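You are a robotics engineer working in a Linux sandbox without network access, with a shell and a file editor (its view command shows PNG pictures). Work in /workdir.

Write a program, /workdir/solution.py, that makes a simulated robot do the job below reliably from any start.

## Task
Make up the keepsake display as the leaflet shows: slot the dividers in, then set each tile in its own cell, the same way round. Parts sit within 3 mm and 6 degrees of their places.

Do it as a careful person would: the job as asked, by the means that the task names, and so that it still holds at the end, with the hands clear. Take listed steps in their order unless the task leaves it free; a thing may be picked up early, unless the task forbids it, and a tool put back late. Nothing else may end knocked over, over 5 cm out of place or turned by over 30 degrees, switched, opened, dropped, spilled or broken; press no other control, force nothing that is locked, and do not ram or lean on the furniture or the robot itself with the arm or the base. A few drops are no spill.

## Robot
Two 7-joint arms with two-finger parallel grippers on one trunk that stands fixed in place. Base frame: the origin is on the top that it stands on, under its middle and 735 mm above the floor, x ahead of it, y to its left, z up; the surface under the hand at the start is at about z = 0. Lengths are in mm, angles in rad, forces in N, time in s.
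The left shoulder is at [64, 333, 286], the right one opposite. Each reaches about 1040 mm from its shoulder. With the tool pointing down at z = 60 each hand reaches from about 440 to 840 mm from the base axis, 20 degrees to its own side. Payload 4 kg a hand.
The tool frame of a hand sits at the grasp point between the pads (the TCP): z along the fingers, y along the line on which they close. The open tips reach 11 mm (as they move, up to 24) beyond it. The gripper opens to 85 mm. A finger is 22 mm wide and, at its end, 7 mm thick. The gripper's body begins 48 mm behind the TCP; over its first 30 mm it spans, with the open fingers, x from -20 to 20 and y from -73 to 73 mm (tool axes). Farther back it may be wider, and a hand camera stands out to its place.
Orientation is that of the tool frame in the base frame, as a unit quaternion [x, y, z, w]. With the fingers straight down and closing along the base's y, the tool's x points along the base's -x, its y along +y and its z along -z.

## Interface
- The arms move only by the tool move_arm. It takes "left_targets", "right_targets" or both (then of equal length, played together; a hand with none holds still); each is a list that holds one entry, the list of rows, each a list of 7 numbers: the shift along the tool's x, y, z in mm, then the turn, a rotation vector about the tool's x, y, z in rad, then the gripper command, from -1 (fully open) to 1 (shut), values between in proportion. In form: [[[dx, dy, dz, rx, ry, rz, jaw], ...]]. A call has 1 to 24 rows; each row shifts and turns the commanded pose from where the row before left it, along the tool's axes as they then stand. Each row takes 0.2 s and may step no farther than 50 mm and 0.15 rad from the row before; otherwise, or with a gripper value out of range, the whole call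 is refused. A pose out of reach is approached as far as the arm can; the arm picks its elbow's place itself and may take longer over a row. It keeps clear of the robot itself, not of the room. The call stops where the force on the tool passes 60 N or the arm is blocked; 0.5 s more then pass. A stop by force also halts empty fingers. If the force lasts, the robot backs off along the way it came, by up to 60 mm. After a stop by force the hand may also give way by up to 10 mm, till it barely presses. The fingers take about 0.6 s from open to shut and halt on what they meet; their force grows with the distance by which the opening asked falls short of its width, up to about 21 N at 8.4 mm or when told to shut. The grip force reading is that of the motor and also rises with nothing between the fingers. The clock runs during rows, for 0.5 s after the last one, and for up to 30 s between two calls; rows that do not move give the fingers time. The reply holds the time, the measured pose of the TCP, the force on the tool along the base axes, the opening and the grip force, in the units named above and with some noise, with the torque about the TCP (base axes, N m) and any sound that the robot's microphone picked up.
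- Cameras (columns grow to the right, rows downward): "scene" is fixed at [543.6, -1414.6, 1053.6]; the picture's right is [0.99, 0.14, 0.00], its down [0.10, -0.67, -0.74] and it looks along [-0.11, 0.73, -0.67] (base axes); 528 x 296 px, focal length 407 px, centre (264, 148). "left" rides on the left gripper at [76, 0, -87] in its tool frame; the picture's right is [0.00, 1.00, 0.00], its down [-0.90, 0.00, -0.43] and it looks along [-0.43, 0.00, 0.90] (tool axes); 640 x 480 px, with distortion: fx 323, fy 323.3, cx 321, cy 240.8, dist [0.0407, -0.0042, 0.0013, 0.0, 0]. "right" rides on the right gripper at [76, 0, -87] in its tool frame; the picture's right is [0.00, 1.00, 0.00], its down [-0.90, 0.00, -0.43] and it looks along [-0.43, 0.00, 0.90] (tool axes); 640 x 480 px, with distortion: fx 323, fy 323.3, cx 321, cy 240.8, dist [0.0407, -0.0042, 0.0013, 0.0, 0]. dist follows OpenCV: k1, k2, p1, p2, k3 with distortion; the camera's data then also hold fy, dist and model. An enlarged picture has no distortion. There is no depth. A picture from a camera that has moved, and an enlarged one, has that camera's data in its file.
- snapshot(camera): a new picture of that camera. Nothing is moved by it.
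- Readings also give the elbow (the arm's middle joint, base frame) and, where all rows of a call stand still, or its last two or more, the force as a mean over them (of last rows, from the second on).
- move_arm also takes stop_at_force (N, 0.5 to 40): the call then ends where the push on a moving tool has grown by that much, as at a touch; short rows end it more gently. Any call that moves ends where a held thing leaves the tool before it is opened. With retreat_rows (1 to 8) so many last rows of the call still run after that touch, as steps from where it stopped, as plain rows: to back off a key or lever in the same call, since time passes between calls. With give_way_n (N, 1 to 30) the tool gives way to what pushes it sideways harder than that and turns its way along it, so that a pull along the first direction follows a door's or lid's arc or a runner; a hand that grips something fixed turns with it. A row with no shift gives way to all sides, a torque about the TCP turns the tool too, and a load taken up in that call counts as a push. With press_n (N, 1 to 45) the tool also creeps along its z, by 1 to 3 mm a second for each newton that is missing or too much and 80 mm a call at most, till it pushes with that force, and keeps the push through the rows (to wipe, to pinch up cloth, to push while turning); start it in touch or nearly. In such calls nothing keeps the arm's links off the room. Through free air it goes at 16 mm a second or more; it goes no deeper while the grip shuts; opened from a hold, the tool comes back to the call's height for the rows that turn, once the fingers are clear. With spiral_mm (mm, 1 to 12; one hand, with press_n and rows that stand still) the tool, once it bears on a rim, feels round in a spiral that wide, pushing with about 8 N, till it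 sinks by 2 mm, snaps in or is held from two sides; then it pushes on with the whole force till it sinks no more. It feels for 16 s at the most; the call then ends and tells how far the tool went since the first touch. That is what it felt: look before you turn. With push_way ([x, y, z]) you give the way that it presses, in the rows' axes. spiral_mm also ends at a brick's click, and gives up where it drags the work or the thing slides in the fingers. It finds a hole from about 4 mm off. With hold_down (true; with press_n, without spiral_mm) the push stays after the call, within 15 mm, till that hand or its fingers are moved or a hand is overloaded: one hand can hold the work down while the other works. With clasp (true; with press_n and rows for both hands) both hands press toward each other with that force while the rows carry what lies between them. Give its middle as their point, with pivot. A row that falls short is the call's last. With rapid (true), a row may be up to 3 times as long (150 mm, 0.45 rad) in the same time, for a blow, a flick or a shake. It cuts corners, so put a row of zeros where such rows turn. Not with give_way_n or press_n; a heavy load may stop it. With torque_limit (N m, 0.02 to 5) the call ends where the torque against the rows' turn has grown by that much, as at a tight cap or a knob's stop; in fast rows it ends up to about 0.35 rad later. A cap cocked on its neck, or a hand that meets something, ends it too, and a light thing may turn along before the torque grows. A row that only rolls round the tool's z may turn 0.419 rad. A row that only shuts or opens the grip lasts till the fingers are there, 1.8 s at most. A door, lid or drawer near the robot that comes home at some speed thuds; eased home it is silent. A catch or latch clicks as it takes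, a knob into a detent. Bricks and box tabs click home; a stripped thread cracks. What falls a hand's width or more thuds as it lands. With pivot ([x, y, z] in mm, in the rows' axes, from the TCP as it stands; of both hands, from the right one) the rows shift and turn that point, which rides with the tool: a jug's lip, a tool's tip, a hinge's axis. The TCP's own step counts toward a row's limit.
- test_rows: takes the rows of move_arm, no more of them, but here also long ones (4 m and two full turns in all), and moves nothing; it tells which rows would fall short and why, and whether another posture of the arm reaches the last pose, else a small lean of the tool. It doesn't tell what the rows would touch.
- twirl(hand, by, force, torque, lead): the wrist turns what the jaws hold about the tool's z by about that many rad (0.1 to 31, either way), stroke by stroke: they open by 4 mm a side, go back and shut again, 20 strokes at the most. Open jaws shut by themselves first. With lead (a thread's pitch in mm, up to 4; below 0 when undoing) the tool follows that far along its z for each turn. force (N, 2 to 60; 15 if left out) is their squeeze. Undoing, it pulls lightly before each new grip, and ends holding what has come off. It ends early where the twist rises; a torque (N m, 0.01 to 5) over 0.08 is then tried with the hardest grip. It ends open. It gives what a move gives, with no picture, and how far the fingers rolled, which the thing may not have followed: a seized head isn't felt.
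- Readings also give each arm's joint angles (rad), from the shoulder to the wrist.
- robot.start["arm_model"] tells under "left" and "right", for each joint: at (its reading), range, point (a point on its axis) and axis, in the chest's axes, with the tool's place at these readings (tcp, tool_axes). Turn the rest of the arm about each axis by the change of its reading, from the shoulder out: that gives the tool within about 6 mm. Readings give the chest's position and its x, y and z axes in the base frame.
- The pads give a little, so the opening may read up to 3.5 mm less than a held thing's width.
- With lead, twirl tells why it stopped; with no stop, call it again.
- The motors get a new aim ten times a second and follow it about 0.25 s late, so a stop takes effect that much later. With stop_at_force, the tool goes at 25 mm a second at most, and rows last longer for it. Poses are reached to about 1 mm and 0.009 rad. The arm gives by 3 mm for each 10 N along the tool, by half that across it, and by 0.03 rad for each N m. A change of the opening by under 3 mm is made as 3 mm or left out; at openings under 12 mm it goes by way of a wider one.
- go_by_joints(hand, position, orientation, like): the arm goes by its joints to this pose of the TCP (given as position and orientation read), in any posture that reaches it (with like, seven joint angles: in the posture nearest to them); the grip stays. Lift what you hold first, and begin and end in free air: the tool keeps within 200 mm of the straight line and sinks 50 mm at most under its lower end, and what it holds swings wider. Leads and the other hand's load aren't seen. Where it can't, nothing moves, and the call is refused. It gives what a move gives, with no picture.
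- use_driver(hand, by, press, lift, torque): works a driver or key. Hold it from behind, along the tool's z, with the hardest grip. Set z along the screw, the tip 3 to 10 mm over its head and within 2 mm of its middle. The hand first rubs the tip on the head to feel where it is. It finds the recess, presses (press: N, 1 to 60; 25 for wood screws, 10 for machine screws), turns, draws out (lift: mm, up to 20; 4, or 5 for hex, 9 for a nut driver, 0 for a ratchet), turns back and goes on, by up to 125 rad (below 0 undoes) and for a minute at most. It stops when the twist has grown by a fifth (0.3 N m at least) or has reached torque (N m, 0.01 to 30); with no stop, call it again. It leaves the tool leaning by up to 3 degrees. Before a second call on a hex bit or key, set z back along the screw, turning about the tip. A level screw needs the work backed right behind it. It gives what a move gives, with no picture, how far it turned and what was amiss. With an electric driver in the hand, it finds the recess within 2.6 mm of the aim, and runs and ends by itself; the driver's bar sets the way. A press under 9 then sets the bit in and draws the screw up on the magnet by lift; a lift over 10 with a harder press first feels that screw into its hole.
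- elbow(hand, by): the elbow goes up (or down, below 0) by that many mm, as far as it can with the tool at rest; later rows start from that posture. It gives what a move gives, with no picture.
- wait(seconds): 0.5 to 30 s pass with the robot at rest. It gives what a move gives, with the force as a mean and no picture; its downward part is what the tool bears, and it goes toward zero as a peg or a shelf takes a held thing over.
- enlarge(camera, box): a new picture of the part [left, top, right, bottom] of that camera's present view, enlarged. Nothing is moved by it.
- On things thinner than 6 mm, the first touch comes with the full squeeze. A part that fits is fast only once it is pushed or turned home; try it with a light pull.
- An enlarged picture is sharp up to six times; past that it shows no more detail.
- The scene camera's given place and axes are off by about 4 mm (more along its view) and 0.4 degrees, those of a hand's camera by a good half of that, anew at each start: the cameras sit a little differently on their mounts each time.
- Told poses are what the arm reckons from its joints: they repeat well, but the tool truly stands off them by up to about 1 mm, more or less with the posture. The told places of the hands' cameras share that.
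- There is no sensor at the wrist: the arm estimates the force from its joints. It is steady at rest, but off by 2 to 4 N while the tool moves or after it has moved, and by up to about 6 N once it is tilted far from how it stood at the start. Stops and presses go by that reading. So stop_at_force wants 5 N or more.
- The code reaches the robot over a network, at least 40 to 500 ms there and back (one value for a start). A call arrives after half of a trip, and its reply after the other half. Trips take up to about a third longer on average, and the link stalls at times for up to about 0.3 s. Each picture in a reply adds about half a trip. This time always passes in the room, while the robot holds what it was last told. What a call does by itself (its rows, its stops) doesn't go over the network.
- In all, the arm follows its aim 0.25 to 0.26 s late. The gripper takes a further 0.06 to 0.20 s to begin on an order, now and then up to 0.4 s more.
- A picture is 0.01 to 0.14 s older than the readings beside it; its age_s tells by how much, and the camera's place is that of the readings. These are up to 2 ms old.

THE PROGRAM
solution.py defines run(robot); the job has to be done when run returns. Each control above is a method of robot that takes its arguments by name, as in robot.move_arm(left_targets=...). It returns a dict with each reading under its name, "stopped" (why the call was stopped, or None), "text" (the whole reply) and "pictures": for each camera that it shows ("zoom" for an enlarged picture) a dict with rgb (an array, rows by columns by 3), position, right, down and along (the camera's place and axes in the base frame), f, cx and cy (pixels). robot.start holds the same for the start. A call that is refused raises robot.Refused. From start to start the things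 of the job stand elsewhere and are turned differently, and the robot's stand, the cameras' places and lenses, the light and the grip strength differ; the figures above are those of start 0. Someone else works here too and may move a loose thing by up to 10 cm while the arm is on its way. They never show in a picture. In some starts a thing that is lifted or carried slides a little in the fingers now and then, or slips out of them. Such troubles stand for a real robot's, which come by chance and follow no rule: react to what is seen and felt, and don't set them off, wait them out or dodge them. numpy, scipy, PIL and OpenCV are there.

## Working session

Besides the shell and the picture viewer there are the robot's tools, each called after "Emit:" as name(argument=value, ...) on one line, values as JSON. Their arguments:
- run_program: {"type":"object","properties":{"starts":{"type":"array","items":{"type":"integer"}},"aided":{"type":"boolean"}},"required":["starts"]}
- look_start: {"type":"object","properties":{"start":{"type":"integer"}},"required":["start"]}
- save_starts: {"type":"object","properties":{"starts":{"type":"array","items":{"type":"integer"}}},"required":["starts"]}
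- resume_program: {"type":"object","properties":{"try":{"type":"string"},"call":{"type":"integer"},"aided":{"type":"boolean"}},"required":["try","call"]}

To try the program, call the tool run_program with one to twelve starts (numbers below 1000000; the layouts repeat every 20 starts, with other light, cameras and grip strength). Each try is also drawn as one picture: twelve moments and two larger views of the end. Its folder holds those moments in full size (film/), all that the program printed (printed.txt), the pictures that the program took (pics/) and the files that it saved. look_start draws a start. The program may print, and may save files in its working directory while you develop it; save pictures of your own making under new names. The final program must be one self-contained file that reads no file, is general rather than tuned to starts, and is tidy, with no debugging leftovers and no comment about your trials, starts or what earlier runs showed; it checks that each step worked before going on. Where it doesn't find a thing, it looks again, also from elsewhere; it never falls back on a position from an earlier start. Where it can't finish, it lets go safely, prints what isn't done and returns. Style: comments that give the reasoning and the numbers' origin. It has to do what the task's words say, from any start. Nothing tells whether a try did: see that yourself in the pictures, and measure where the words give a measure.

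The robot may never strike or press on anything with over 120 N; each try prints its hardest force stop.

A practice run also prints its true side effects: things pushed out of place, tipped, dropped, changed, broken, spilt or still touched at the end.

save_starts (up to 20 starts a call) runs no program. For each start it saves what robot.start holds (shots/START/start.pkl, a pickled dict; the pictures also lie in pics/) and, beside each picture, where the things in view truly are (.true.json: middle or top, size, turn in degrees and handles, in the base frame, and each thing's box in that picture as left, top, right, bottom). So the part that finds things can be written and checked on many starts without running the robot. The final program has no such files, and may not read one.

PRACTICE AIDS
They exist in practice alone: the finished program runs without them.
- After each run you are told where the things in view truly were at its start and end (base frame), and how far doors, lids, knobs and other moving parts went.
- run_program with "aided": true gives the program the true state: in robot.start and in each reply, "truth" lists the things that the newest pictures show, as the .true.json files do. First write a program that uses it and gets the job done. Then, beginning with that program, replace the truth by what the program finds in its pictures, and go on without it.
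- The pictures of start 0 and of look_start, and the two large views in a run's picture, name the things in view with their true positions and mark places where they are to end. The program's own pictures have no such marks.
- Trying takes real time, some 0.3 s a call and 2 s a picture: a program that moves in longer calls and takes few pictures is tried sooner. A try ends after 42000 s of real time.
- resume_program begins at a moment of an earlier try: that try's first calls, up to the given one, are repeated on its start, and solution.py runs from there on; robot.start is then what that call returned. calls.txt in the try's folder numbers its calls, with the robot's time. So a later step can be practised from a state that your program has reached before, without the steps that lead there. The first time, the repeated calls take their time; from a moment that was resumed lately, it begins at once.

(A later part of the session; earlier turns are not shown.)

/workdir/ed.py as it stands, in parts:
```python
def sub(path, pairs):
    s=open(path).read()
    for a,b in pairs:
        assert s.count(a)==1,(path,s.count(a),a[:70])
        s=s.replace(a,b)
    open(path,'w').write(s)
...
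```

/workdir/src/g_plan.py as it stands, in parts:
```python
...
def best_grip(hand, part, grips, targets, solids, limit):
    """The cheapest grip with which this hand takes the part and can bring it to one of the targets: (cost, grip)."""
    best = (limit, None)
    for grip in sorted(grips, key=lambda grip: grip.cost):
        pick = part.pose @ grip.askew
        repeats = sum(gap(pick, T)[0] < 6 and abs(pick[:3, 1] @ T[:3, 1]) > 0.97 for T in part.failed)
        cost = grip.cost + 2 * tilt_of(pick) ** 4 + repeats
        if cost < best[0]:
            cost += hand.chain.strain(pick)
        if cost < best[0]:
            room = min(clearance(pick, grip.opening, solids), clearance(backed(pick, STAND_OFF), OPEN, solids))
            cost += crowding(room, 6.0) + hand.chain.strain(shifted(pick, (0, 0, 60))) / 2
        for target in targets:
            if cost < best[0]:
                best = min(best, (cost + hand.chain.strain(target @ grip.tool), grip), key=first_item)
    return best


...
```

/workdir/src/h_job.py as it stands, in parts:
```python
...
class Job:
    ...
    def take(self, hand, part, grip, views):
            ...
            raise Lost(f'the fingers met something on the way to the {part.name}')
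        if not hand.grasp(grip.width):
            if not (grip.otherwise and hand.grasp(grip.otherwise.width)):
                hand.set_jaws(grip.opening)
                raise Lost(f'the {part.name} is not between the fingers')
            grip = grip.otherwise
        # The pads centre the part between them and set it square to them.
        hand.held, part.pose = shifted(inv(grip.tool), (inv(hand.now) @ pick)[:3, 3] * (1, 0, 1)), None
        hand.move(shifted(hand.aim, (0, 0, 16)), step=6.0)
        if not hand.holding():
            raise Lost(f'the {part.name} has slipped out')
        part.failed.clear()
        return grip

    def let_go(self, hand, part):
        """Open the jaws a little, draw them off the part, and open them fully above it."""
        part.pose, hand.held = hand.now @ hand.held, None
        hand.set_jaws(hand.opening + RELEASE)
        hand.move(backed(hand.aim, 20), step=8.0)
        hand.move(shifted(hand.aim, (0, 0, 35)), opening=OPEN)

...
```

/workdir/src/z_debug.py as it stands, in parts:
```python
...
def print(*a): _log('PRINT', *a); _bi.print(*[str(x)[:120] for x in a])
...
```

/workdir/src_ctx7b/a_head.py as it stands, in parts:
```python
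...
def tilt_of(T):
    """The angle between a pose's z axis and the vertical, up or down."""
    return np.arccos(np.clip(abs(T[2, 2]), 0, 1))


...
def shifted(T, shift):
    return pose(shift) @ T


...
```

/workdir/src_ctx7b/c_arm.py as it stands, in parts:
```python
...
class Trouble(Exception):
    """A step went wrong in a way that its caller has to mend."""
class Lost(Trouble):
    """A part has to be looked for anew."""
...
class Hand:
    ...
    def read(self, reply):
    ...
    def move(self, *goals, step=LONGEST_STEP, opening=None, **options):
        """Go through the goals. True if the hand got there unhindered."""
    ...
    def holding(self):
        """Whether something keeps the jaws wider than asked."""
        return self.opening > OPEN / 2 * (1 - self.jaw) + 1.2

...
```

Emit:
run_program(starts=[157,161,163,164,165,166,167,168,170,171,172,173])

```text
start 157: the program ran to its end; ended at 632 s after 434 calls; force stops 0; side effects: none; picture: runs/024_start157/film.png
truly, at the start (base frame, mm): long divider middle [110.0, -187.0, 21.0], turned -45.0 degrees; long divider middle [159.0, -138.0, 21.0], turned -45.0 degrees; short divider middle [209.0, -88.0, 21.0], turned -45.0 degrees; short divider middle [258.0, -39.0, 21.0], turned -45.0 degrees; cotton reel tile middle [247.0, -471.0, 19.0], turned -27.0 degrees; wooden house tile middle [725.0, -506.0, 26.0], turned -129.0 degrees; thimble tile middle [622.0, -458.0, 27.0], turned 22.0 degrees; wooden star tile middle [605.0, -365.0, 26.0], turned -137.0 degrees; holiday photo tile middle [604.0, -641.0, 26.0], turned 63.0 degrees; wooden heart tile middle [478.0, -655.0, 22.0], turned 32.0 degrees; paper rose tile middle [700.0, -376.0, 23.0], turned 119.0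 degrees; toy block tile middle [788.0, -452.0, 22.0], turned -39.0 degrees; party cork tile middle [520.0, -383.0, 29.0], turned 79.0 degrees; keepsake display leaflet middle [575.0, -111.0, 133.0], turned -45.0 degrees; keepsake frame middle [385.0, -301.0, 24.0], turned -45.0 degrees; project board middle [385.0, -301.0, 10.0], turned -45.0 degrees
truly, at the end (base frame, mm): long divider middle [364.0, -321.0, 26.0], turned -45.0 degrees; long divider middle [407.0, -279.0, 26.0], turned -45.0 degrees; short divider middle [413.0, -328.0, 26.0], turned -135.0 degrees; short divider middle [358.0, -272.0, 26.0], turned 45.0 degrees; cotton reel tile middle [376.0, -214.0, 33.0], turned -45.0 degrees; wooden house tile middle [424.0, -261.0, 31.0], turned -45.0 degrees; thimble tile middle [471.0, -309.0, 32.0], turned 135.0 degrees; wooden star tile middle [338.0, -252.0, 31.0], turned -45.0 degrees; holiday photo tile middle [385.0, -300.0, 31.0], turned -45.0 degrees; wooden heart tile middle [432.0, -348.0, 31.0], turned -45.0 degrees; paper rose tile middle [299.0, -292.0, 31.0], turned -44.0 degrees; toy block tile middle [346.0, -339.0, 31.0], turned 135.0 degrees; party cork tile middle [394.0, -386.0, 34.0], turned -45.0 degrees
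The display is made up.

start 161: the program ran to its end; ended at 673 s after 419 calls; force stops 0; side effects: none; picture: runs/024_start161/film.png
truly, at the start (base frame, mm): long divider middle [110.0, -187.0, 21.0], turned -45.0 degrees; long divider middle [159.0, -138.0, 21.0], turned -45.0 degrees; short divider middle [258.0, -39.0, 21.0], turned -45.0 degrees; cotton reel tile middle [373.0, -482.0, 28.0], turned 11.0 degrees; wooden house tile middle [727.0, -400.0, 24.0], turned 66.0 degrees; thimble tile middle [658.0, -593.0, 27.0], turned 64.0 degrees; wooden star tile middle [470.0, -474.0, 26.0], turned -46.0 degrees; holiday photo tile middle [539.0, -691.0, 25.0], turned 150.0 degrees; wooden heart tile middle [442.0, -605.0, 23.0], turned -148.0 degrees; paper rose tile middle [771.0, -516.0, 25.0], turned -9.0 degrees; toy block tile middle [580.0, -495.0, 26.0], turned -45.0 degrees; party cork tile middle [527.0, -420.0, 29.0], turned -25.0 degrees; keepsake display leaflet middle [575.0, -111.0, 133.0], turned -45.0 degrees; keepsake frame middle [385.0, -301.0, 24.0], turned -45.0 degrees; project board middle [385.0, -301.0, 10.0], turned -45.0 degrees
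truly, at the end (base frame, mm): long divider middle [406.0, -279.0, 26.0], turned -45.0 degrees; long divider middle [364.0, -322.0, 26.0], turned -45.0 degrees; short divider middle [358.0, -273.0, 26.0], turned 45.0 degrees; short divider middle [413.0, -328.0, 26.0], turned -135.0 degrees; cotton reel tile middle [377.0, -215.0, 33.0], turned -45.0 degrees; wooden house tile middle [424.0, -262.0, 31.0], turned -45.0 degrees; thimble tile middle [471.0, -309.0, 32.0], turned 135.0 degrees; wooden star tile middle [338.0, -253.0, 31.0], turned -45.0 degrees; holiday photo tile middle [384.0, -301.0, 31.0], turned -45.0 degrees; wooden heart tile middle [432.0, -349.0, 31.0], turned -45.0 degrees; paper rose tile middle [298.0, -292.0, 31.0], turned -45.0 degrees; toy block tile middle [347.0, -340.0, 31.0], turned -45.0 degrees; party cork tile middle [393.0, -386.0, 34.0], turned -45.0 degrees
The display is made up.

start 163: the program ran to its end; ended at 1074 s after 580 calls; force stops 0; side effects: none; picture: runs/024_start163/film.png
truly, at the start (base frame, mm): short divider middle [209.0, -88.0, 21.0], turned -45.0 degrees; short divider middle [258.0, -39.0, 21.0], turned -45.0 degrees; cotton reel tile middle [254.0, -490.0, 19.0], turned 131.0 degrees; wooden house tile middle [643.0, -431.0, 26.0], turned -45.0 degrees; thimble tile middle [677.0, -525.0, 27.0], turned -88.0 degrees; wooden star tile middle [604.0, -356.0, 26.0], turned -140.0 degrees; holiday photo tile middle [478.0, -566.0, 26.0], turned -64.0 degrees; wooden heart tile middle [619.0, -659.0, 26.0], turned 150.0 degrees; paper rose tile middle [763.0, -459.0, 26.0], turned -110.0 degrees; toy block tile middle [556.0, -459.0, 26.0], turned 117.0 degrees;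 party cork tile middle [487.0, -216.0, 29.0], turned 144.0 degrees; keepsake display leaflet middle [575.0, -111.0, 133.0], turned -45.0 degrees; keepsake frame middle [385.0, -301.0, 24.0], turned -45.0 degrees; project board middle [385.0, -301.0, 10.0], turned -45.0 degrees
truly, at the end (base frame, mm): long divider middle [364.0, -321.0, 26.0], turned -45.0 degrees; long divider middle [407.0, -279.0, 26.0], turned -45.0 degrees; short divider middle [358.0, -272.0, 26.0], turned 45.0 degrees; short divider middle [413.0, -327.0, 26.0], turned -135.0 degrees; cotton reel tile middle [378.0, -214.0, 33.0], turned 135.0 degrees; wooden house tile middle [425.0, -261.0, 31.0], turned -45.0 degrees; thimble tile middle [472.0, -308.0, 32.0], turned -45.0 degrees; wooden star tile middle [338.0, -252.0, 31.0], turned -45.0 degrees; holiday photo tile middle [386.0, -300.0, 31.0], turned -45.0 degrees; wooden heart tile middle [433.0, -347.0, 31.0], turned -45.0 degrees; paper rose tile middle [299.0, -291.0, 31.0], turned -45.0 degrees; toy block tile middle [346.0, -338.0, 31.0], turned 135.0 degrees; party cork tile middle [394.0, -386.0, 34.0], turned -45.0 degrees
Trying again: the left hand did not arrive (stopped in row 4 (left hand): the held thing left the tool; the commanded po
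Trying again: the long divider has to be turned up first.
Trying again: the long divider has slipped out.
Trying again: the cotton reel has moved.
The display is made up.

start 164: the program ran to its end; ended at 739 s after 433 calls; force stops 0; side effects: none; picture: runs/024_start164/film.png
truly, at the start (base frame, mm): long divider middle [110.0, -187.0, 21.0], turned -45.0 degrees; long divider middle [159.0, -138.0, 21.0], turned -45.0 degrees; short divider middle [209.0, -88.0, 21.0], turned -45.0 degrees; short divider middle [258.0, -39.0, 21.0], turned -45.0 degrees; cotton reel tile middle [425.0, -593.0, 25.0], turned 165.0 degrees; wooden house tile middle [657.0, -443.0, 26.0], turned -150.0 degrees; thimble tile middle [648.0, -564.0, 27.0], turned -45.0 degrees; wooden star tile middle [489.0, -405.0, 26.0], turned 43.0 degrees; holiday photo tile middle [434.0, -482.0, 26.0], turned -60.0 degrees; wooden heart tile middle [550.0, -720.0, 23.0], turned -7.0 degrees; paper rose tile middle [754.0, -501.0, 26.0], turned -167.0 degrees; toy block tile middle [566.0, -485.0, 26.0], turned -74.0 degrees; party cork tile middle [547.0, -275.0, 29.0], turned 148.0 degrees; keepsake display leaflet middle [572.0, -95.0, 133.0], turned -45.0 degrees; keepsake frame middle [385.0, -301.0, 24.0], turned -45.0 degrees; project board middle [385.0, -301.0, 10.0], turned -45.0 degrees
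truly, at the end (base frame, mm): long divider middle [364.0, -322.0, 26.0], turned -45.0 degrees; long divider middle [407.0, -280.0, 26.0], turned -45.0 degrees; short divider middle [413.0, -329.0, 26.0], turned -135.0 degrees; short divider middle [358.0, -274.0, 26.0], turned 45.0 degrees; cotton reel tile middle [376.0, -215.0, 33.0], turned 135.0 degrees; wooden house tile middle [424.0, -262.0, 31.0], turned -45.0 degrees; thimble tile middle [471.0, -309.0, 32.0], turned -44.0 degrees; wooden star tile middle [338.0, -254.0, 31.0], turned -45.0 degrees; holiday photo tile middle [386.0, -301.0, 31.0], turned -45.0 degrees; wooden heart tile middle [433.0, -349.0, 31.0], turned -45.0 degrees; paper rose tile middle [299.0, -293.0, 31.0], turned -45.0 degrees; toy block tile middle [346.0, -340.0, 31.0], turned -45.0 degrees; party cork tile middle [394.0, -388.0, 34.0], turned 135.0 degrees
The display is made up.

start 165: the program ran to its end; ended at 768 s after 436 calls; force stops 0; side effects: none; picture: runs/024_start165/film.png
truly, at the start (base frame, mm): long divider middle [110.0, -187.0, 21.0], turned -45.0 degrees; long divider middle [159.0, -138.0, 21.0], turned -45.0 degrees; short divider middle [209.0, -88.0, 21.0], turned -45.0 degrees; short divider middle [258.0, -39.0, 21.0], turned -45.0 degrees; cotton reel tile middle [459.0, -599.0, 28.0], turned -135.0 degrees; wooden house tile middle [634.0, -607.0, 26.0], turned 54.0 degrees; thimble tile middle [691.0, -364.0, 24.0], turned 151.0 degrees; wooden star tile middle [573.0, -361.0, 26.0], turned -45.0 degrees; holiday photo tile middle [213.0, -465.0, 17.0], turned -122.0 degrees; wooden heart tile middle [439.0, -707.0, 17.0], turned -8.0 degrees; paper rose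 tile middle [801.0, -500.0, 22.0], turned 122.0 degrees; toy block tile middle [622.0, -496.0, 26.0], turned -126.0 degrees; party cork tile middle [509.0, -424.0, 29.0], turned -45.0 degrees; keepsake display leaflet middle [575.0, -111.0, 133.0], turned -45.0 degrees; keepsake frame middle [385.0, -301.0, 24.0], turned -45.0 degrees; project board middle [385.0, -301.0, 10.0], turned -45.0 degrees
truly, at the end (base frame, mm): long divider middle [406.0, -279.0, 26.0], turned -45.0 degrees; long divider middle [364.0, -322.0, 26.0], turned -45.0 degrees; short divider middle [413.0, -328.0, 26.0], turned -135.0 degrees; short divider middle [357.0, -273.0, 26.0], turned 45.0 degrees; cotton reel tile middle [376.0, -213.0, 33.0], turned -45.0 degrees; wooden house tile middle [423.0, -261.0, 31.0], turned -45.0 degrees; thimble tile middle [471.0, -309.0, 32.0], turned -45.0 degrees; wooden star tile middle [337.0, -253.0, 31.0], turned -45.0 degrees; holiday photo tile middle [385.0, -300.0, 31.0], turned -45.0 degrees; wooden heart tile middle [432.0, -348.0, 31.0], turned -45.0 degrees; paper rose tile middle [298.0, -292.0, 31.0], turned -45.0 degrees; toy block tile middle [346.0, -339.0, 31.0], turned -45.0 degrees; party cork tile middle [393.0, -387.0, 34.0], turned -45.0 degrees
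Trying again: the rose is not where it was seen.
The display is made up.

start 166: the program ran to its end; ended at 826 s after 444 calls; force stops 0; side effects: none; picture: runs/024_start166/film.png
truly, at the start (base frame, mm): long divider middle [110.0, -187.0, 21.0], turned -45.0 degrees; long divider middle [159.0, -138.0, 21.0], turned -45.0 degrees; short divider middle [209.0, -88.0, 21.0], turned -45.0 degrees; short divider middle [258.0, -39.0, 21.0], turned -45.0 degrees; cotton reel tile middle [309.0, -466.0, 26.0], turned 162.0 degrees; wooden house tile middle [719.0, -395.0, 24.0], turned -180.0 degrees; thimble tile middle [680.0, -578.0, 27.0], turned 5.0 degrees; wooden star tile middle [580.0, -344.0, 26.0], turned -13.0 degrees; holiday photo tile middle [426.0, -612.0, 22.0], turned -5.0 degrees; wooden heart tile middle [603.0, -693.0, 24.0], turned -139.0 degrees; paper rose tile middle [787.0, -452.0, 22.0], turned 117.0 degrees; toy block tile middle [605.0, -464.0, 26.0], turned -68.0 degrees; party cork tile middle [494.0, -424.0, 29.0], turned -79.0 degrees; keepsake display leaflet middle [575.0, -111.0, 133.0], turned -45.0 degrees; keepsake frame middle [385.0, -301.0, 24.0], turned -45.0 degrees; project board middle [385.0, -301.0, 10.0], turned -45.0 degrees
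truly, at the end (base frame, mm): long divider middle [364.0, -322.0, 26.0], turned -45.0 degrees; long divider middle [407.0, -280.0, 26.0], turned -45.0 degrees; short divider middle [358.0, -273.0, 26.0], turned 45.0 degrees; short divider middle [413.0, -328.0, 26.0], turned 45.0 degrees; cotton reel tile middle [377.0, -215.0, 33.0], turned 135.0 degrees; wooden house tile middle [424.0, -263.0, 31.0], turned -45.0 degrees; thimble tile middle [472.0, -309.0, 32.0], turned -45.0 degrees; wooden star tile middle [338.0, -253.0, 31.0], turned -45.0 degrees; holiday photo tile middle [385.0, -301.0, 31.0], turned -46.0 degrees; wooden heart tile middle [433.0, -348.0, 31.0], turned -45.0 degrees; paper rose tile middle [300.0, -292.0, 31.0], turned -44.0 degrees; toy block tile middle [348.0, -340.0, 31.0], turned -45.0 degrees; party cork tile middle [394.0, -387.0, 34.0], turned -45.0 degrees
Trying again: the star has moved.
The display is made up.

start 167: the program ran to its end; ended at 204 s after 89 calls; force stops 0; side effects: none; picture: runs/024_start167/film.png
truly, at the start (base frame, mm): long divider middle [110.0, -187.0, 21.0], turned -45.0 degrees; long divider middle [159.0, -138.0, 21.0], turned -45.0 degrees; short divider middle [209.0, -88.0, 21.0], turned -45.0 degrees; short divider middle [258.0, -39.0, 21.0], turned -45.0 degrees; cotton reel tile middle [556.0, -630.0, 28.0], turned 46.0 degrees; wooden house tile middle [658.0, -408.0, 26.0], turned 122.0 degrees; thimble tile middle [717.0, -577.0, 25.0], turned -19.0 degrees; wooden star tile middle [540.0, -392.0, 26.0], turned 161.0 degrees; holiday photo tile middle [431.0, -590.0, 24.0], turned -149.0 degrees; wooden heart tile middle [333.0, -497.0, 23.0],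 turned -128.0 degrees; paper rose tile middle [735.0, -465.0, 26.0], turned -119.0 degrees; toy block tile middle [593.0, -524.0, 26.0], turned 133.0 degrees; party cork tile middle [473.0, -431.0, 29.0], turned 140.0 degrees; keepsake display leaflet middle [605.0, -137.0, 133.0], turned -45.0 degrees; keepsake frame middle [385.0, -301.0, 24.0], turned -45.0 degrees; project board middle [385.0, -301.0, 10.0], turned -45.0 degrees
truly, at the end (base frame, mm): long divider middle [197.0, -237.0, 21.0], turned -44.0 degrees; long divider middle [243.0, -184.0, 21.0], turned -44.0 degrees; short divider middle [294.0, -136.0, 21.0], turned -44.0 degrees; short divider middle [343.0, -85.0, 21.0], turned -44.0 degrees; cotton reel tile middle [663.0, -673.0, 28.0], turned 50.0 degrees; wooden house tile middle [748.0, -439.0, 26.0], turned 124.0 degrees; thimble tile middle [825.0, -614.0, 23.0], turned -12.0 degrees; wooden star tile middle [629.0, -430.0, 26.0], turned 165.0 degrees; holiday photo tile middle [456.0, -619.0, 17.0], turned 167.0 degrees; wooden heart tile middle [333.0, -504.0, 17.0], turned -140.0 degrees; paper rose tile middle [825.0, -494.0, 26.0], turned -117.0 degrees; toy block tile middle [689.0, -558.0, 26.0], turned 138.0 degrees; party cork tile middle [566.0, -471.0, 29.0], turned 141.0 degrees; keepsake frame middle [474.0, -345.0, 24.0], turned -44.0 degrees
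Trying again: the long divider has slipped out.
Trying again: the right hand did not arrive (stopped in row 16 (right hand): the arm was blocked; the commanded pose is 
Giving up: the long divider cannot be set down.
Not done: long divider, long divider, short divider, short divider, cotton reel, house, thimble, star, photo, heart, ros

start 168: the program ran to its end; ended at 625 s after 436 calls; force stops 0; side effects: none; picture: runs/024_start168/film.png
truly, at the start (base frame, mm): long divider middle [110.0, -187.0, 21.0], turned -45.0 degrees; long divider middle [159.0, -138.0, 21.0], turned -45.0 degrees; short divider middle [209.0, -88.0, 21.0], turned -45.0 degrees; short divider middle [258.0, -39.0, 21.0], turned -45.0 degrees; cotton reel tile middle [491.0, -522.0, 28.0], turned 70.0 degrees; wooden house tile middle [747.0, -542.0, 25.0], turned -25.0 degrees; thimble tile middle [706.0, -418.0, 27.0], turned -40.0 degrees; wooden star tile middle [573.0, -361.0, 26.0], turned -45.0 degrees; holiday photo tile middle [494.0, -646.0, 25.0], turned 161.0 degrees; wooden heart tile middle [596.0, -702.0, 24.0], turned -166.0 degrees; paper rose tile middle [785.0, -458.0, 23.0], turned -103.0 degrees; toy block tile middle [610.0, -472.0, 26.0], turned -144.0 degrees; party cork tile middle [509.0, -424.0, 29.0], turned -45.0 degrees; keepsake frame middle [385.0, -301.0, 24.0], turned -45.0 degrees; project board middle [385.0, -301.0, 10.0], turned -45.0 degrees; keepsake display leaflet middle [575.0, -111.0, 133.0], turned -45.0 degrees
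truly, at the end (base frame, mm): long divider middle [364.0, -322.0, 26.0], turned -45.0 degrees; long divider middle [406.0, -280.0, 26.0], turned -45.0 degrees; short divider middle [358.0, -274.0, 26.0], turned 45.0 degrees; short divider middle [413.0, -329.0, 26.0], turned 45.0 degrees; cotton reel tile middle [376.0, -214.0, 33.0], turned 135.0 degrees; wooden house tile middle [424.0, -262.0, 31.0], turned -46.0 degrees; thimble tile middle [472.0, -309.0, 32.0], turned -45.0 degrees; wooden star tile middle [338.0, -254.0, 31.0], turned -45.0 degrees; holiday photo tile middle [385.0, -302.0, 31.0], turned -45.0 degrees; wooden heart tile middle [432.0, -348.0, 31.0], turned -45.0 degrees; paper rose tile middle [299.0, -293.0, 31.0], turned -46.0 degrees; toy block tile middle [347.0, -340.0, 31.0], turned -45.0 degrees; party cork tile middle [394.0, -387.0, 34.0], turned -44.0 degrees
The display is made up.

start 170: the program ran to its end; ended at 611 s after 422 calls; force stops 0; side effects: none; picture: runs/024_start170/film.png
truly, at the start (base frame, mm): long divider middle [110.0, -187.0, 21.0], turned -45.0 degrees; long divider middle [159.0, -138.0, 21.0], turned -45.0 degrees; short divider middle [209.0, -88.0, 21.0], turned -45.0 degrees; short divider middle [258.0, -39.0, 21.0], turned -45.0 degrees; cotton reel tile middle [409.0, -495.0, 28.0], turned -25.0 degrees; wooden house tile middle [789.0, -454.0, 23.0], turned -17.0 degrees; thimble tile middle [648.0, -564.0, 27.0], turned -45.0 degrees; wooden star tile middle [555.0, -353.0, 26.0], turned 128.0 degrees; holiday photo tile middle [574.0, -580.0, 26.0], turned -43.0 degrees; wooden heart tile middle [535.0, -707.0, 22.0], turned -31.0 degrees; paper rose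 tile middle [723.0, -537.0, 26.0], turned -38.0 degrees; toy block tile middle [580.0, -495.0, 26.0], turned -45.0 degrees; party cork tile middle [509.0, -424.0, 29.0], turned -45.0 degrees; keepsake display leaflet middle [591.0, -118.0, 133.0], turned -44.0 degrees; keepsake frame middle [385.0, -301.0, 24.0], turned -45.0 degrees; project board middle [385.0, -301.0, 10.0], turned -45.0 degrees
truly, at the end (base frame, mm): long divider middle [365.0, -322.0, 26.0], turned -45.0 degrees; long divider middle [408.0, -279.0, 26.0], turned -45.0 degrees; short divider middle [359.0, -273.0, 26.0], turned 45.0 degrees; short divider middle [414.0, -328.0, 26.0], turned -135.0 degrees; cotton reel tile middle [377.0, -214.0, 33.0], turned -45.0 degrees; wooden house tile middle [426.0, -261.0, 31.0], turned -45.0 degrees; thimble tile middle [473.0, -308.0, 32.0], turned -45.0 degrees; wooden star tile middle [339.0, -253.0, 31.0], turned -45.0 degrees; holiday photo tile middle [387.0, -300.0, 31.0], turned -45.0 degrees; wooden heart tile middle [435.0, -348.0, 31.0], turned -45.0 degrees; paper rose tile middle [301.0, -292.0, 31.0], turned -45.0 degrees; toy block tile middle [348.0, -340.0, 31.0], turned -45.0 degrees; party cork tile middle [394.0, -387.0, 34.0], turned 135.0 degrees
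The display is made up.

start 171: the program ran to its end; ended at 702 s after 482 calls; force stops 0; side effects: none; picture: runs/024_start171/film.png
truly, at the start (base frame, mm): long divider middle [110.0, -187.0, 21.0], turned -45.0 degrees; long divider middle [159.0, -138.0, 21.0], turned -45.0 degrees; short divider middle [209.0, -88.0, 21.0], turned -45.0 degrees; short divider middle [258.0, -39.0, 21.0], turned -45.0 degrees; cotton reel tile middle [468.0, -648.0, 24.0], turned -66.0 degrees; wooden house tile middle [686.0, -416.0, 26.0], turned -50.0 degrees; thimble tile middle [760.0, -457.0, 27.0], turned 126.0 degrees; wooden star tile middle [573.0, -361.0, 26.0], turned -45.0 degrees; holiday photo tile middle [451.0, -475.0, 26.0], turned 29.0 degrees; wooden heart tile middle [231.0, -504.0, 17.0], turned -93.0 degrees; paper rose tile middle [733.0, -535.0, 26.0], turned 130.0 degrees; toy block tile middle [689.0, -612.0, 23.0], turned -109.0 degrees; party cork tile middle [509.0, -424.0, 29.0], turned -45.0 degrees; keepsake display leaflet middle [575.0, -111.0, 133.0], turned -45.0 degrees; keepsake frame middle [385.0, -301.0, 24.0], turned -45.0 degrees; project board middle [385.0, -301.0, 10.0], turned -45.0 degrees
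truly, at the end (base frame, mm): long divider middle [406.0, -280.0, 26.0], turned -45.0 degrees; long divider middle [364.0, -322.0, 26.0], turned -45.0 degrees; short divider middle [357.0, -273.0, 26.0], turned -135.0 degrees; short divider middle [412.0, -328.0, 26.0], turned 45.0 degrees; cotton reel tile middle [375.0, -215.0, 33.0], turned 135.0 degrees; wooden house tile middle [424.0, -262.0, 31.0], turned -45.0 degrees; thimble tile middle [472.0, -309.0, 32.0], turned 135.0 degrees; wooden star tile middle [337.0, -252.0, 31.0], turned -45.0 degrees; holiday photo tile middle [384.0, -300.0, 31.0], turned -45.0 degrees; wooden heart tile middle [432.0, -347.0, 31.0], turned -45.0 degrees; paper rose tile middle [298.0, -292.0, 31.0], turned -45.0 degrees; toy block tile middle [345.0, -339.0, 31.0], turned 135.0 degrees; party cork tile middle [393.0, -386.0, 34.0], turned 135.0 degrees
Trying again: the short divider has slipped out.
The display is made up.

start 172: the program ran to its end; ended at 743 s after 434 calls; force stops 0; side effects: none; picture: runs/024_start172/film.png
truly, at the start (base frame, mm): long divider middle [110.0, -187.0, 21.0], turned -45.0 degrees; long divider middle [159.0, -138.0, 21.0], turned -45.0 degrees; short divider middle [209.0, -88.0, 21.0], turned -45.0 degrees; short divider middle [258.0, -39.0, 21.0], turned -45.0 degrees; cotton reel tile middle [353.0, -701.0, 19.0], turned -177.0 degrees; wooden house tile middle [746.0, -438.0, 26.0], turned 151.0 degrees; thimble tile middle [666.0, -542.0, 27.0], turned -138.0 degrees; wooden star tile middle [573.0, -361.0, 26.0], turned -45.0 degrees; holiday photo tile middle [316.0, -464.0, 25.0], turned -36.0 degrees; wooden heart tile middle [511.0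, -588.0, 26.0], turned -175.0 degrees; paper rose tile middle [651.0, -407.0, 26.0], turned 97.0 degrees; toy block tile middle [598.0, -486.0, 26.0], turned 65.0 degrees; party cork tile middle [532.0, -420.0, 29.0], turned -28.0 degrees; keepsake display leaflet middle [575.0, -111.0, 133.0], turned -45.0 degrees; keepsake frame middle [385.0, -301.0, 24.0], turned -45.0 degrees; project board middle [385.0, -301.0, 10.0], turned -45.0 degrees
truly, at the end (base frame, mm): long divider middle [407.0, -280.0, 26.0], turned -45.0 degrees; long divider middle [364.0, -322.0, 26.0], turned -45.0 degrees; short divider middle [413.0, -329.0, 26.0], turned -135.0 degrees; short divider middle [358.0, -274.0, 26.0], turned 45.0 degrees; cotton reel tile middle [377.0, -215.0, 33.0], turned -45.0 degrees; wooden house tile middle [425.0, -262.0, 31.0], turned -45.0 degrees; thimble tile middle [472.0, -310.0, 32.0], turned -45.0 degrees; wooden star tile middle [339.0, -253.0, 31.0], turned -45.0 degrees; holiday photo tile middle [386.0, -300.0, 31.0], turned -45.0 degrees; wooden heart tile middle [434.0, -348.0, 31.0], turned -45.0 degrees; paper rose tile middle [299.0, -292.0, 31.0], turned -45.0 degrees; toy block tile middle [347.0, -339.0, 31.0], turned 135.0 degrees; party cork tile middle [394.0, -387.0, 34.0], turned -46.0 degrees
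The display is made up.

start 173: the program ran to its end; ended at 600 s after 434 calls; force stops 0; side effects: none; picture: runs/024_start173/film.png
truly, at the start (base frame, mm): long divider middle [110.0, -187.0, 21.0], turned -45.0 degrees; long divider middle [159.0, -138.0, 21.0], turned -45.0 degrees; short divider middle [209.0, -88.0, 21.0], turned -45.0 degrees; short divider middle [258.0, -39.0, 21.0], turned -45.0 degrees; cotton reel tile middle [357.0, -569.0, 19.0], turned 163.0 degrees; wooden house tile middle [586.0, -491.0, 26.0], turned 21.0 degrees; thimble tile middle [634.0, -601.0, 27.0], turned 158.0 degrees; wooden star tile middle [460.0, -467.0, 26.0], turned 136.0 degrees; holiday photo tile middle [484.0, -566.0, 26.0], turned -45.0 degrees; wooden heart tile middle [561.0, -663.0, 26.0], turned -31.0 degrees; paper rose tile middle [684.0, -508.0, 26.0], turned 92.0 degrees; toy block tile middle [701.0, -371.0, 24.0], turned 93.0 degrees; party cork tile middle [542.0, -356.0, 29.0], turned 55.0 degrees; keepsake display leaflet middle [575.0, -111.0, 133.0], turned -45.0 degrees; keepsake frame middle [385.0, -301.0, 24.0], turned -45.0 degrees; project board middle [385.0, -301.0, 10.0], turned -45.0 degrees
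truly, at the end (base frame, mm): long divider middle [406.0, -279.0, 26.0], turned -45.0 degrees; long divider middle [364.0, -322.0, 26.0], turned -45.0 degrees; short divider middle [413.0, -328.0, 26.0], turned -135.0 degrees; short divider middle [357.0, -273.0, 26.0], turned 45.0 degrees; cotton reel tile middle [376.0, -213.0, 33.0], turned -45.0 degrees; wooden house tile middle [423.0, -262.0, 31.0], turned -45.0 degrees; thimble tile middle [471.0, -309.0, 32.0], turned 135.0 degrees; wooden star tile middle [338.0, -253.0, 31.0], turned -45.0 degrees; holiday photo tile middle [385.0, -300.0, 31.0], turned -45.0 degrees; wooden heart tile middle [433.0, -348.0, 31.0], turned -45.0 degrees; paper rose tile middle [299.0, -292.0, 31.0], turned -45.0 degrees; toy block tile middle [346.0, -340.0, 31.0], turned 135.0 degrees; party cork tile middle [393.0, -387.0, 34.0], turned 135.0 degrees
The display is made up.
```

```bash
cd /workdir; awk '/== long/,0' runs/024_start167/log.txt | cut -c1-190 | sed -E 's/ +/ /g'; grep calib runs/024_start167/log.txt;  grep "find thin" runs/024_start167/log.txt
```

```text
== long divider real 159
 mv l 10 [ 142.4 -127.4 120.3] e [0.27 0.45 0. ] 4.0 F [0.2 1.9 0.7] op 85.1 0.1 
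 fit measure [14] [-0.65 -0.15 -0.07] [0.01 0.05 0.16] 0.86
 plan left ('F', 4.0, 0.0, 'tool tilt 0')
 mv l 2 [ 159.6 -137.2 87.1] e [ 0.65 0.27 -0.25] 5.0 F [2.3 1.5 0.5] op 85.1 0.1 
 fit take [15] [ 0.05 -0.33 -0.08] [-0.01 0. -0.01] 0.87
 mv l 2 [ 158.6 -137.9 87.3] e [-0.35 -0.43 -0.05] 4.0 F [2.3 1.9 0.1] op 20.0 0.0 
 mv l 3 [ 158.7 -137.6 63.7] e [-0.08 -0.05 -0.24] 5.8 F [1.3 1.6 2.6] op 20.0 0.0 
 mv l 8 [ 158.6 -137.2 41.4] e [-0.15 0.32 -0.54] 5.8 F [0.2 3. 3.4] op 20.0 0.0 {'stop_at_force': 8} 
 mv l 2 [ 158.6 -137.2 41.5] e [-0.15 0.32 -0.44] 5.8 F [0.1 3.1 3.5] op 4.0 38.0 
 mv l 3 [ 158.6 -137.5 57.5] e [-0.15 0.02 -0.44] 5.7 F [-0.9 4. 1.9] op 0.0 28.9 
PRINT Trying again: the long divider has slipped out.
 mv l 2 [ 158.6 -137.9 65. ] e [ -0.15 -0.38 -42.94] 4.5 F [-0.2 3.4 2.7] op 0.0 33.4 stopped in row 1 (left hand): the held thing left the tool; the commanded pose is now the measu
 mv l 2 [ 158.7 -137.5 65.4] e [0.1 0.4 0.4] 2.6 F [0. 3.7 1.7] op 84.7 0.1 
 mv r 2 [ 360.6 -473.1 325.2] e [-0.54 -0.05 0.31] 5.9 F [0.1 1.2 0.4] op 85.1 0.1 
 mv l 3 [ 158.4 -137.9 200.3] e [-0.2 -0. 0.3] 0.8 F [0.8 1.9 1.3] op 84.7 0.0 
 swing l True [274.49 150.02 340. ] [0.51 0.58 0. ] tilt 0 
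 mv r 16 [ 58.2 -115.1 322.8] e [ 0.55 0.42 -1.67] 12.0 F [ 1.1 -0.3 -1.3] op 85.1 0.0 
 mv r 1 [ 58.5 -115. 322.8] e [ 0.85 0.52 -1.67] 8.2 F [ 0.8 -0.2 -1.8] op 85.1 0.1 
 swing r True [ 57.65 -115.52 324.47] [ 0.25 -0.38 -0.27] tilt 19 
 mv r 4 [ 164.5 -186.3 324.7] e [ 0.27 -0.45 -0.54] 2.6 F [-0.3 2.2 0.1] op 85.1 0.0 
 mv r 23 [ 178.9 -135.7 151.3] e [-0.06 0. -0.4 ] 6.0 F [ 0.2 0.2 -1. ] op 85.1 0.2 
 mv r 1 [ 178.7 -136.1 159.8] e [-0.26 -0.4 -0.2 ] 2.0 F [-0.2 0. -2. ] op 85.1 0.1 
 swing r True [ 178.96 -135.7 160. ] [ 0.24 -0.2 0.4 ] tilt 0 
 mv r 24 [ 178.1 -136.3 140.5] e [ 0.4 -0.11 -0.07] 5.7 F [ 1.5 0.6 -1. ] op 85.1 0.1 
 mv r 10 [ 177. -136.5 133. ] e [-0.17 -0.1 0.53] 4.0 F [ 1.3 -0.7 0.3] op 85.1 0.0 
 mv r 1 [ 177.3 -136.6 160.9] e [ 0.13 -0.2 0.9 ] 2.0 F [ 0.8 0.2 -0.3] op 85.1 0.0 
 swing r True [ 177.17 -136.4 160. ] [ 0.43 -0.4 -0.2 ] tilt 0 
 mv r 8 [ 162.2 -148.5 155.5] e [-0.07 -0.22 -0.57] 6.3 F [-1.1 -0.6 -2.3] op 85.1 0.0 
PRINT slid along [14.35 0.06 0.64] 0.53 -> 0.65
 fit measure_fallen [18, 19, 20] [15.77 -0.24 -3.69] [ 3.14 -5.89 0.11] 0.65
 at [ 159.33 -138.11 32.4 ] [ -0.3 0.12 134.7 ] tilt 0 c0.70 cover
 notch 2.02
 notch 0.40
 plan right ('F', 4.0, 1.31, 'tool tilt 15')
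 mv r 3 [ 170. -127. 84.2] e [-0.28 -0.05 -0.56] 9.2 F [ 0.3 0. -0.7] op 85.1 0.0 
 fit take [21] [-0.02 0.37 0.58] [ 0.03 -0.06 0.1 ] 0.74
 mv r 2 [ 170.6 -127.2 84.5] e [ 0.32 -0.25 -0.26] 5.5 F [ 0.6 -0.1 -0.4] op 27.5 0.1 
 mv r 3 [ 165.7 -131.7 63.5] e [-0.4 -0.3 0.12] 4.8 F [ 0.3 -0.2 -1.7] op 27.5 0.0 
 mv r 8 [ 161.7 -135.8 42.1] e [-0.36 -0.34 -0.04] 4.8 F [-0.8 0.7 -0.4] op 27.5 0.1 {'stop_at_force': 8} 
 mv r 2 [ 163.3 -134. 42.5] e [1.24 1.46 0.36] 18.9 F [ 1. 3. -0.2] op 5.5 39.5 
 mv r 3 [ 163.1 -135.6 58. ] e [ 1.04 -0.14 -0.14] 18.2 F [ 1.4 0. -13.6] op 5.5 39.0 
 mv r 24 [ 269.2 -175.5 114.3] e [-130.03 91. 1.89] 1924.2 F [ 6.2 -6.6 -13.2] op 36.7 38.2 stopped in row 16 (right hand): the arm was blocked; the commanded pose is now the m
PRINT Trying again: the right hand did not arrive (stopped in row 16 (right hand): the arm was blocked; the commanded pose is now the measured one).
 mv l 2 [274.9 150. 340. ] e [ 0.41 -0.02 0. ] 5.7 F [-0.1 2.3 -0.3] op 84.7 0.0 ['stops so far: 1']
 mv r 17 [ 283.6 -183. 119.6] e [-272. 118.49 51.21] 2111.7 F [ 4.7 -0.6 -18.3] op 29.9 35.6 stopped in row 4 (right hand): the arm was blocked; the commanded pose is now the me
PRINT Giving up: the long divider cannot be set down.
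 mv r 24 [ 274.4 -186.2 121.4] e [-9.2 -3.2 72.75] 15.7 F [ 0.5 -1. -0.6] op 0.0 33.7 {'stop_at_force': 6} stopped in row 2 (right hand): the force on the tool changed by as much as w
 mv r 2 [ 274.2 -186.1 117.6] e [-0.2 0.1 -3.8] 10.1 F [ 0. -1.5 -1.6] op 7.9 0.1 ['stops so far: 2']
 mv r 5 [ 274.5 -186.2 167.3] e [ 0.1 0. -4.1] 9.9 F [ 0. -0.9 -0.8] op 7.9 0.0 ['stops so far: 2']
 mv r 1 [ 274.9 -186.8 196.6] e [ 0.5 -0.6 -3.4] 10.4 F [-0.5 -1.7 -0.8] op 84.7 0.1 ['stops so far: 2']
 swing r True [ 317.12 -636.42 320. ] [-0.62 -0.38 0.3 ] tilt 0 
PRINT Not done: long divider, long divider, short divider, short divider, cotton reel, house, thimble, star, photo, heart, rose, toy block, cork.
real 275
  calib [ 384.99 -300.31   38.  ] [  0.06  -0.01 -45.03] [0.88 0.24 2.65] [ 0.1   0.   -0.08] 0.88
  calib [ 385.78 -300.66   38.  ] [  0.02  -0.05 -45.24] [2.22 0.33 1.61] [0.08 0.18 0.09] 0.89
    find thin pine white 0.90 [ 159. -138.] -45 | 0.90 [ 110. -186.] -45 | 0.57 [  64. -140.] 131 |
    find thin pine white 0.90 [ 159. -138.] -45 | 0.90 [ 110. -186.] -45 | 0.57 [  64. -140.] 131 |
    find thin pine white 0.96 [260. -39.] -45 | 0.94 [211. -87.] -45 | 0.61 [ 121. -193.] 131 |
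    find thin pine white 0.96 [260. -39.] -45 | 0.94 [211. -87.] -45 | 0.61 [ 121. -193.] 131 |
```

View /workdir/runs/024_start167/film.png

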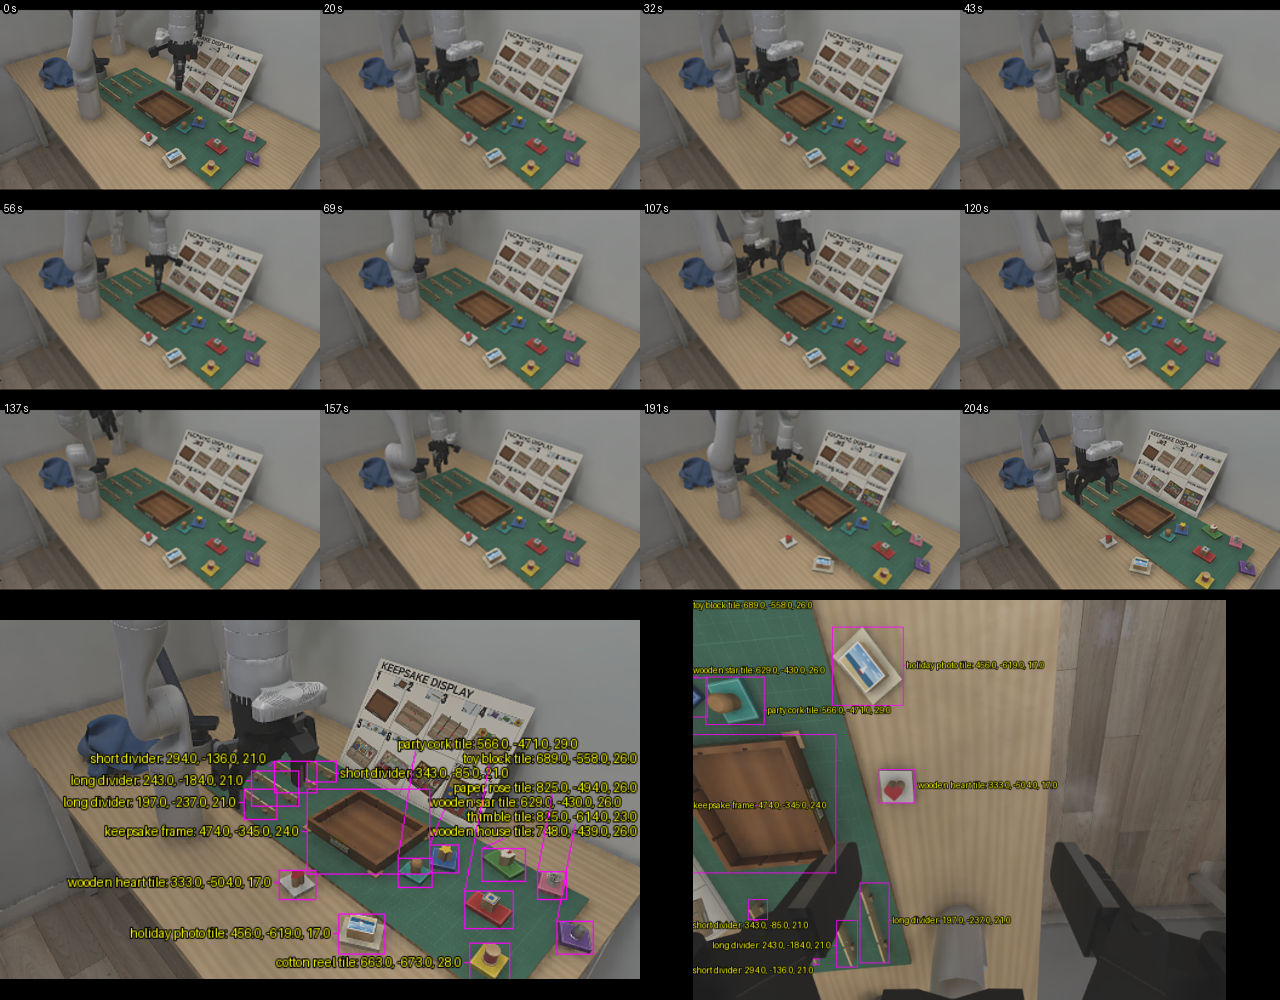

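```bash
cd /workdir && python3 - <<'E'
exec(open('ed.py').read())
sub('src/g_plan.py', [("""        pick = part.pose @ grip.askew
        repeats =""", """        pick = part.pose @ grip.askew
        # An upright divider may stand in holders or slots, where it would jam if the pads twisted it.
        if isinstance(part, Divider) and tilt_of(pick) > tilt_of(part.pose @ grip.tool) + 0.01:
            continue
        repeats =""")])
sub('src/h_job.py', [("""        hand.move(shifted(hand.aim, (0, 0, 16)), step=6.0)
        if not hand.holding():
            raise Lost(f'the {part.name} has slipped out')
""", """        # No part weighs a newton: one that pulls back harder is caught, and would bring the board along.
        came_free = hand.move(shifted(hand.aim, (0, 0, 16)), step=4.0, stop_at_force=8)
        if not hand.holding():
            raise Lost(f'the {part.name} has slipped out')
        if not came_free:
            hand.move(pick, step=4.0)
            self.let_go(hand, part)
            raise Trouble(f'the {part.name} is caught')
""")])
E
./build.sh dev; ./ld.sh 024 '!' | grep -v '^###' | sed -E 's/the (left|right) hand did not arrive \([^|]*/drop /g'; grep -c "NOT SEATED" runs/024_*/log.txt | grep -v ':0'; python3 - <<'E'
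import glob,re
for r in sorted(glob.glob('/workdir/runs/024_*/log.txt')):
    t=open(r).read()
    print(r.split('/')[3][9:], [(s.split(' real')[0], s.count('fit sight')) for s in t.split('\n== ')[1:] if s.count('fit sight')>3], [l.split()[-1] for l in t.split('\n') if 'calib' in l], t.count('find brown pine black'), end='; ')
E
```

```text
2167 solution.py
== D | left ('F', 4.0, 0.06, '5') |! drop | hunt [34] s=0.63 | at [ 126 -172 11] tilt 119 c0.89 | left ('E', 22.9, 0.4, '0') |! D has to be turned up first. | hunt [40] s=0.67 | at [ 290 -206 12] tilt 89 c0.93 | right ('E', 24.0, 0.8, '0') |! D has slipped out. | hunt [46] s=0.75 | at [ 272 -188 11] tilt 89 c0.96 | right ('E', 24.1, 0.7, '0')
== cotton reel | right ('F', 24.0, 0.06, '5') |! the cotton reel has moved. | right ('F', 24.0, 0.06, '5')
== rose |! the rose is not where it was seen. | right ('F', 24.0, 1.68, '26')
== star | right ('F', 27.1, 0.06, '5') |! the star has moved. | right ('F', 27.1, 0.06, '5')
== D | left ('F', 4.0, 0.0, '0') |! D has slipped out. |PRINT slid along [14 0 0] 0.53 -> 0.65 | hunt [18] s=0.65 | at [ 159 -138 32] tilt 0 c0.70 | right ('F', 4.0, 1.31, '15') |! drop |PRINT Giving up: D cannot be set down. 
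== D | left ('F', 4.0, 0.0, '0') |! D has slipped out. |PRINT slid along [-13 0 -0] 0.66 -> 0.73 | hunt [44] s=0.73 | at [208 -89 33] tilt 4 c0.78 | right ('F', 4.0, 0.06, '6')
runs/024_start168/log.txt:1
157 [('short divider', 6)] ['0.90', '0.90'] 1; 161 [] ['0.89', '0.89'] 1; 163 [('long divider', 6), ('long divider', 6), ('short divider', 6)] ['0.90', '0.90'] 1; 164 [('short divider', 6)] ['0.89', '0.90'] 1; 165 [] ['0.90', '0.89'] 1; 166 [('short divider', 6)] ['0.87', '0.90'] 1; 167 [] ['0.88', '0.89'] 1; 168 [('long divider', 4)] ['0.89', '0.90'] 1; 170 [] ['0.89', '0.90'] 1; 171 [('long divider', 6), ('short divider', 6)] ['0.90', '0.90'] 1; 172 [('short divider', 6)] ['0.89', '0.90'] 1; 173 [('short divider', 6)] ['0.90', '0.90'] 1; 
```

```bash
cd /workdir && grep -B2 -A12 "NOT SEATED" runs/024_start168/log.txt | grep -v -E "mv |frame" | cut -c1-150; echo; grep -B9 -A2 "slipped out" runs/024_start163/log.txt | cut -c1-170 | sed -E 's/ +/ /g'; python3 - <<'E'
import glob,re
for r in sorted(glob.glob('/workdir/runs/024_*/log.txt')):
    t=open(r).read()
    for s in t.split('\n== ')[1:]:
        if s.count('fit sight')>5:
            L=[re.sub(' +',' ',l) for l in s.split('\n') if 'frame ' not in l]
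            i=[k for k,l in enumerate(L) if "stop_at_force': 6}" in l and 'fit sight' in L[k+1]][0]
            print(r.split('/')[3][9:],L[0][:5],L[i][:110].replace("{'stop_at_force': 6}",''),'|',L[i+1][20:])
E
```

```text
   fit shows_seated [54, 55, 56] [-0.04 -0.08 -0.06] [ 7.07 -0.02  0.04] 0.73
PRINT NOT SEATED long divider 3
   fit shows_seated [54, 55, 56] [-0.01 -0.07  0.  ] [-3.38 -0.03  0.02] 0.69
   fit shows_seated [54, 55, 56] [-0.28 -0.25  0.02] [0.23 0.14 0.08] 0.73
   fit shows_seated [54, 55, 56] [-0.35  0.16 -0.02] [-0.1   0.1  -0.09] 0.84
   fit shows_seated [57, 58, 59] [ 0.02 -0.12 -0.02] [0.09 0.04 0.04] 0.76
== cotton reel real 369

 notch 3.22
 plan right ('E', 24.0, 0.8, 'tool tilt 0')
 mv r 10 [ 338.2 -140.7 78.8] e [ 0.01 0.49 -0.15] 4.9 F [0. 0.5 0.1] op 85.1 0.1 
 fit take [43] [-0.56 -0.72 0.17] [-0.01 -0.01 -0.11] 0.84
 mv r 2 [ 338.3 -140.7 78.8] e [ 0.11 0.49 -0.15] 4.5 F [ 1.2 1.1 -0.6] op 33.2 0.0 
 mv r 3 [ 338.6 -140.2 55.9] e [0.14 0.63 0.1 ] 5.3 F [1.9 1.2 0. ] op 33.2 0.0 
 mv r 8 [ 338.7 -140.3 33.8] e [0.2 0.48 0. ] 5.3 F [1.1 1.5 1.4] op 33.2 0.1 {'stop_at_force': 8} 
 mv r 4 [ 338.6 -140.3 33.8] e [0.1 0.48 0. ] 5.3 F [1.4 1.1 0.2] op 23.9 17.5 
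 mv r 3 [ 338.6 -140.2 50.4] e [0.1 0.58 0.6 ] 3.6 F [ 0.6 1. -0.1] op 19.9 0.1 stopped in row 3 (right hand): the held thing left the tool; the commanded pose i
PRINT Trying again: the long divider has slipped out.
 mv l 2 [274.4 150.1 339.9] e [-0.09 -0.02 -0.1 ] 5.0 F [ 0.6 -0.1 -0.4] op 84.7 0.1 
 mv r 2 [ 338.5 -140.5 100.6] e [-0.1 -0.3 0.2] 0.0 F [ 0.7 1.2 -0.2] op 19.9 0.2 
157 short  mv r 7 [ 413.8 -326.3 69.3] e [0.14 0.65 4.23] 7.4 F [ 1. -1. 1.8] op 4.0 35.2  stopped i | [ 0.82 0.19 -0.73] [-0.22 2.41 -0.01] 0.84
163 long   mv l 7 [ 406.7 -278.5 69.6] e [0.27 0.1 6.2 ] 2.1 F [-0.2 -1.4 -0.1] op 4.0 41.0  stopped | [-0.06 -0.23 -0.43] [-0. 1.4 0.03] 0.86
163 long   mv l 7 [ 364.1 -321.2 66. ] e [ 0.14 -0.72 0.95] 6.3 F [1.5 0.1 2.9] op 4.0 41.5   | [-0.35 -0.28 0.3 ] [ 0.53 -3.14 -0.06] 0.87
163 short  mv l 7 [ 358.1 -271.8 69.9] e [0.46 0.36 6.08] 3.9 F [-0.4 -0.2 -0.4] op 4.0 41.3  stoppe | [-0.73 0.67 0.32] [ 0.15 -0.39 0.04] 0.83
164 short  mv r 7 [ 414.7 -327.4 65.8] e [0.42 0.46 0.67] 10.7 F [-0.2 1.1 5.5] op 3.9 32.6   | [-0.35 -0.2 -0.41] [-0.26 -4.03 0.02] 0.75
166 short  mv l 7 [ 358.1 -273.4 69.5] e [0.05 0.17 5.14] 6.7 F [ 1.1 0.3 -0.8] op 4.1 31.7  stopped | [-0.46 -0.71 1.09] [-0.14 0.1 0.05] 0.87
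171 long   mv l 7 [ 363.8 -323. 66.8] e [ 0.26 -1.05 2.19] 8.8 F [-0.2 -0.1 4.8] op 3.9 28.9   | [-0.4 0.04 0.59] [-0.11 -2.22 -0.07] 0.83
171 short  mv r 7 [ 357.7 -273.3 70.6] e [ 0.77 -0.3 5.31] 11.0 F [-0.6 -0.3 -0.3] op 3.9 29.3  stop | [-0.05 0.09 -0.25] [ 0.04 -0.64 0.07] 0.80
172 short  mv r 7 [ 412.8 -327.9 65.3] e [-0.16 0.26 0.73] 2.1 F [1.2 0.6 2.1] op 4.1 22.2   | [-0.93 0.07 -0.68] [-0.11 -4.78 0.04] 0.78
173 short  mv r 7 [ 413.8 -328. 70.3] e [ 0.4 -0.21 5.36] 5.7 F [-1.3 -0.7 0.2] op 3.8 36.0  stopped | [ 0.09 0.03 -0.58] [-0.56 1.13 0.06] 0.78
```

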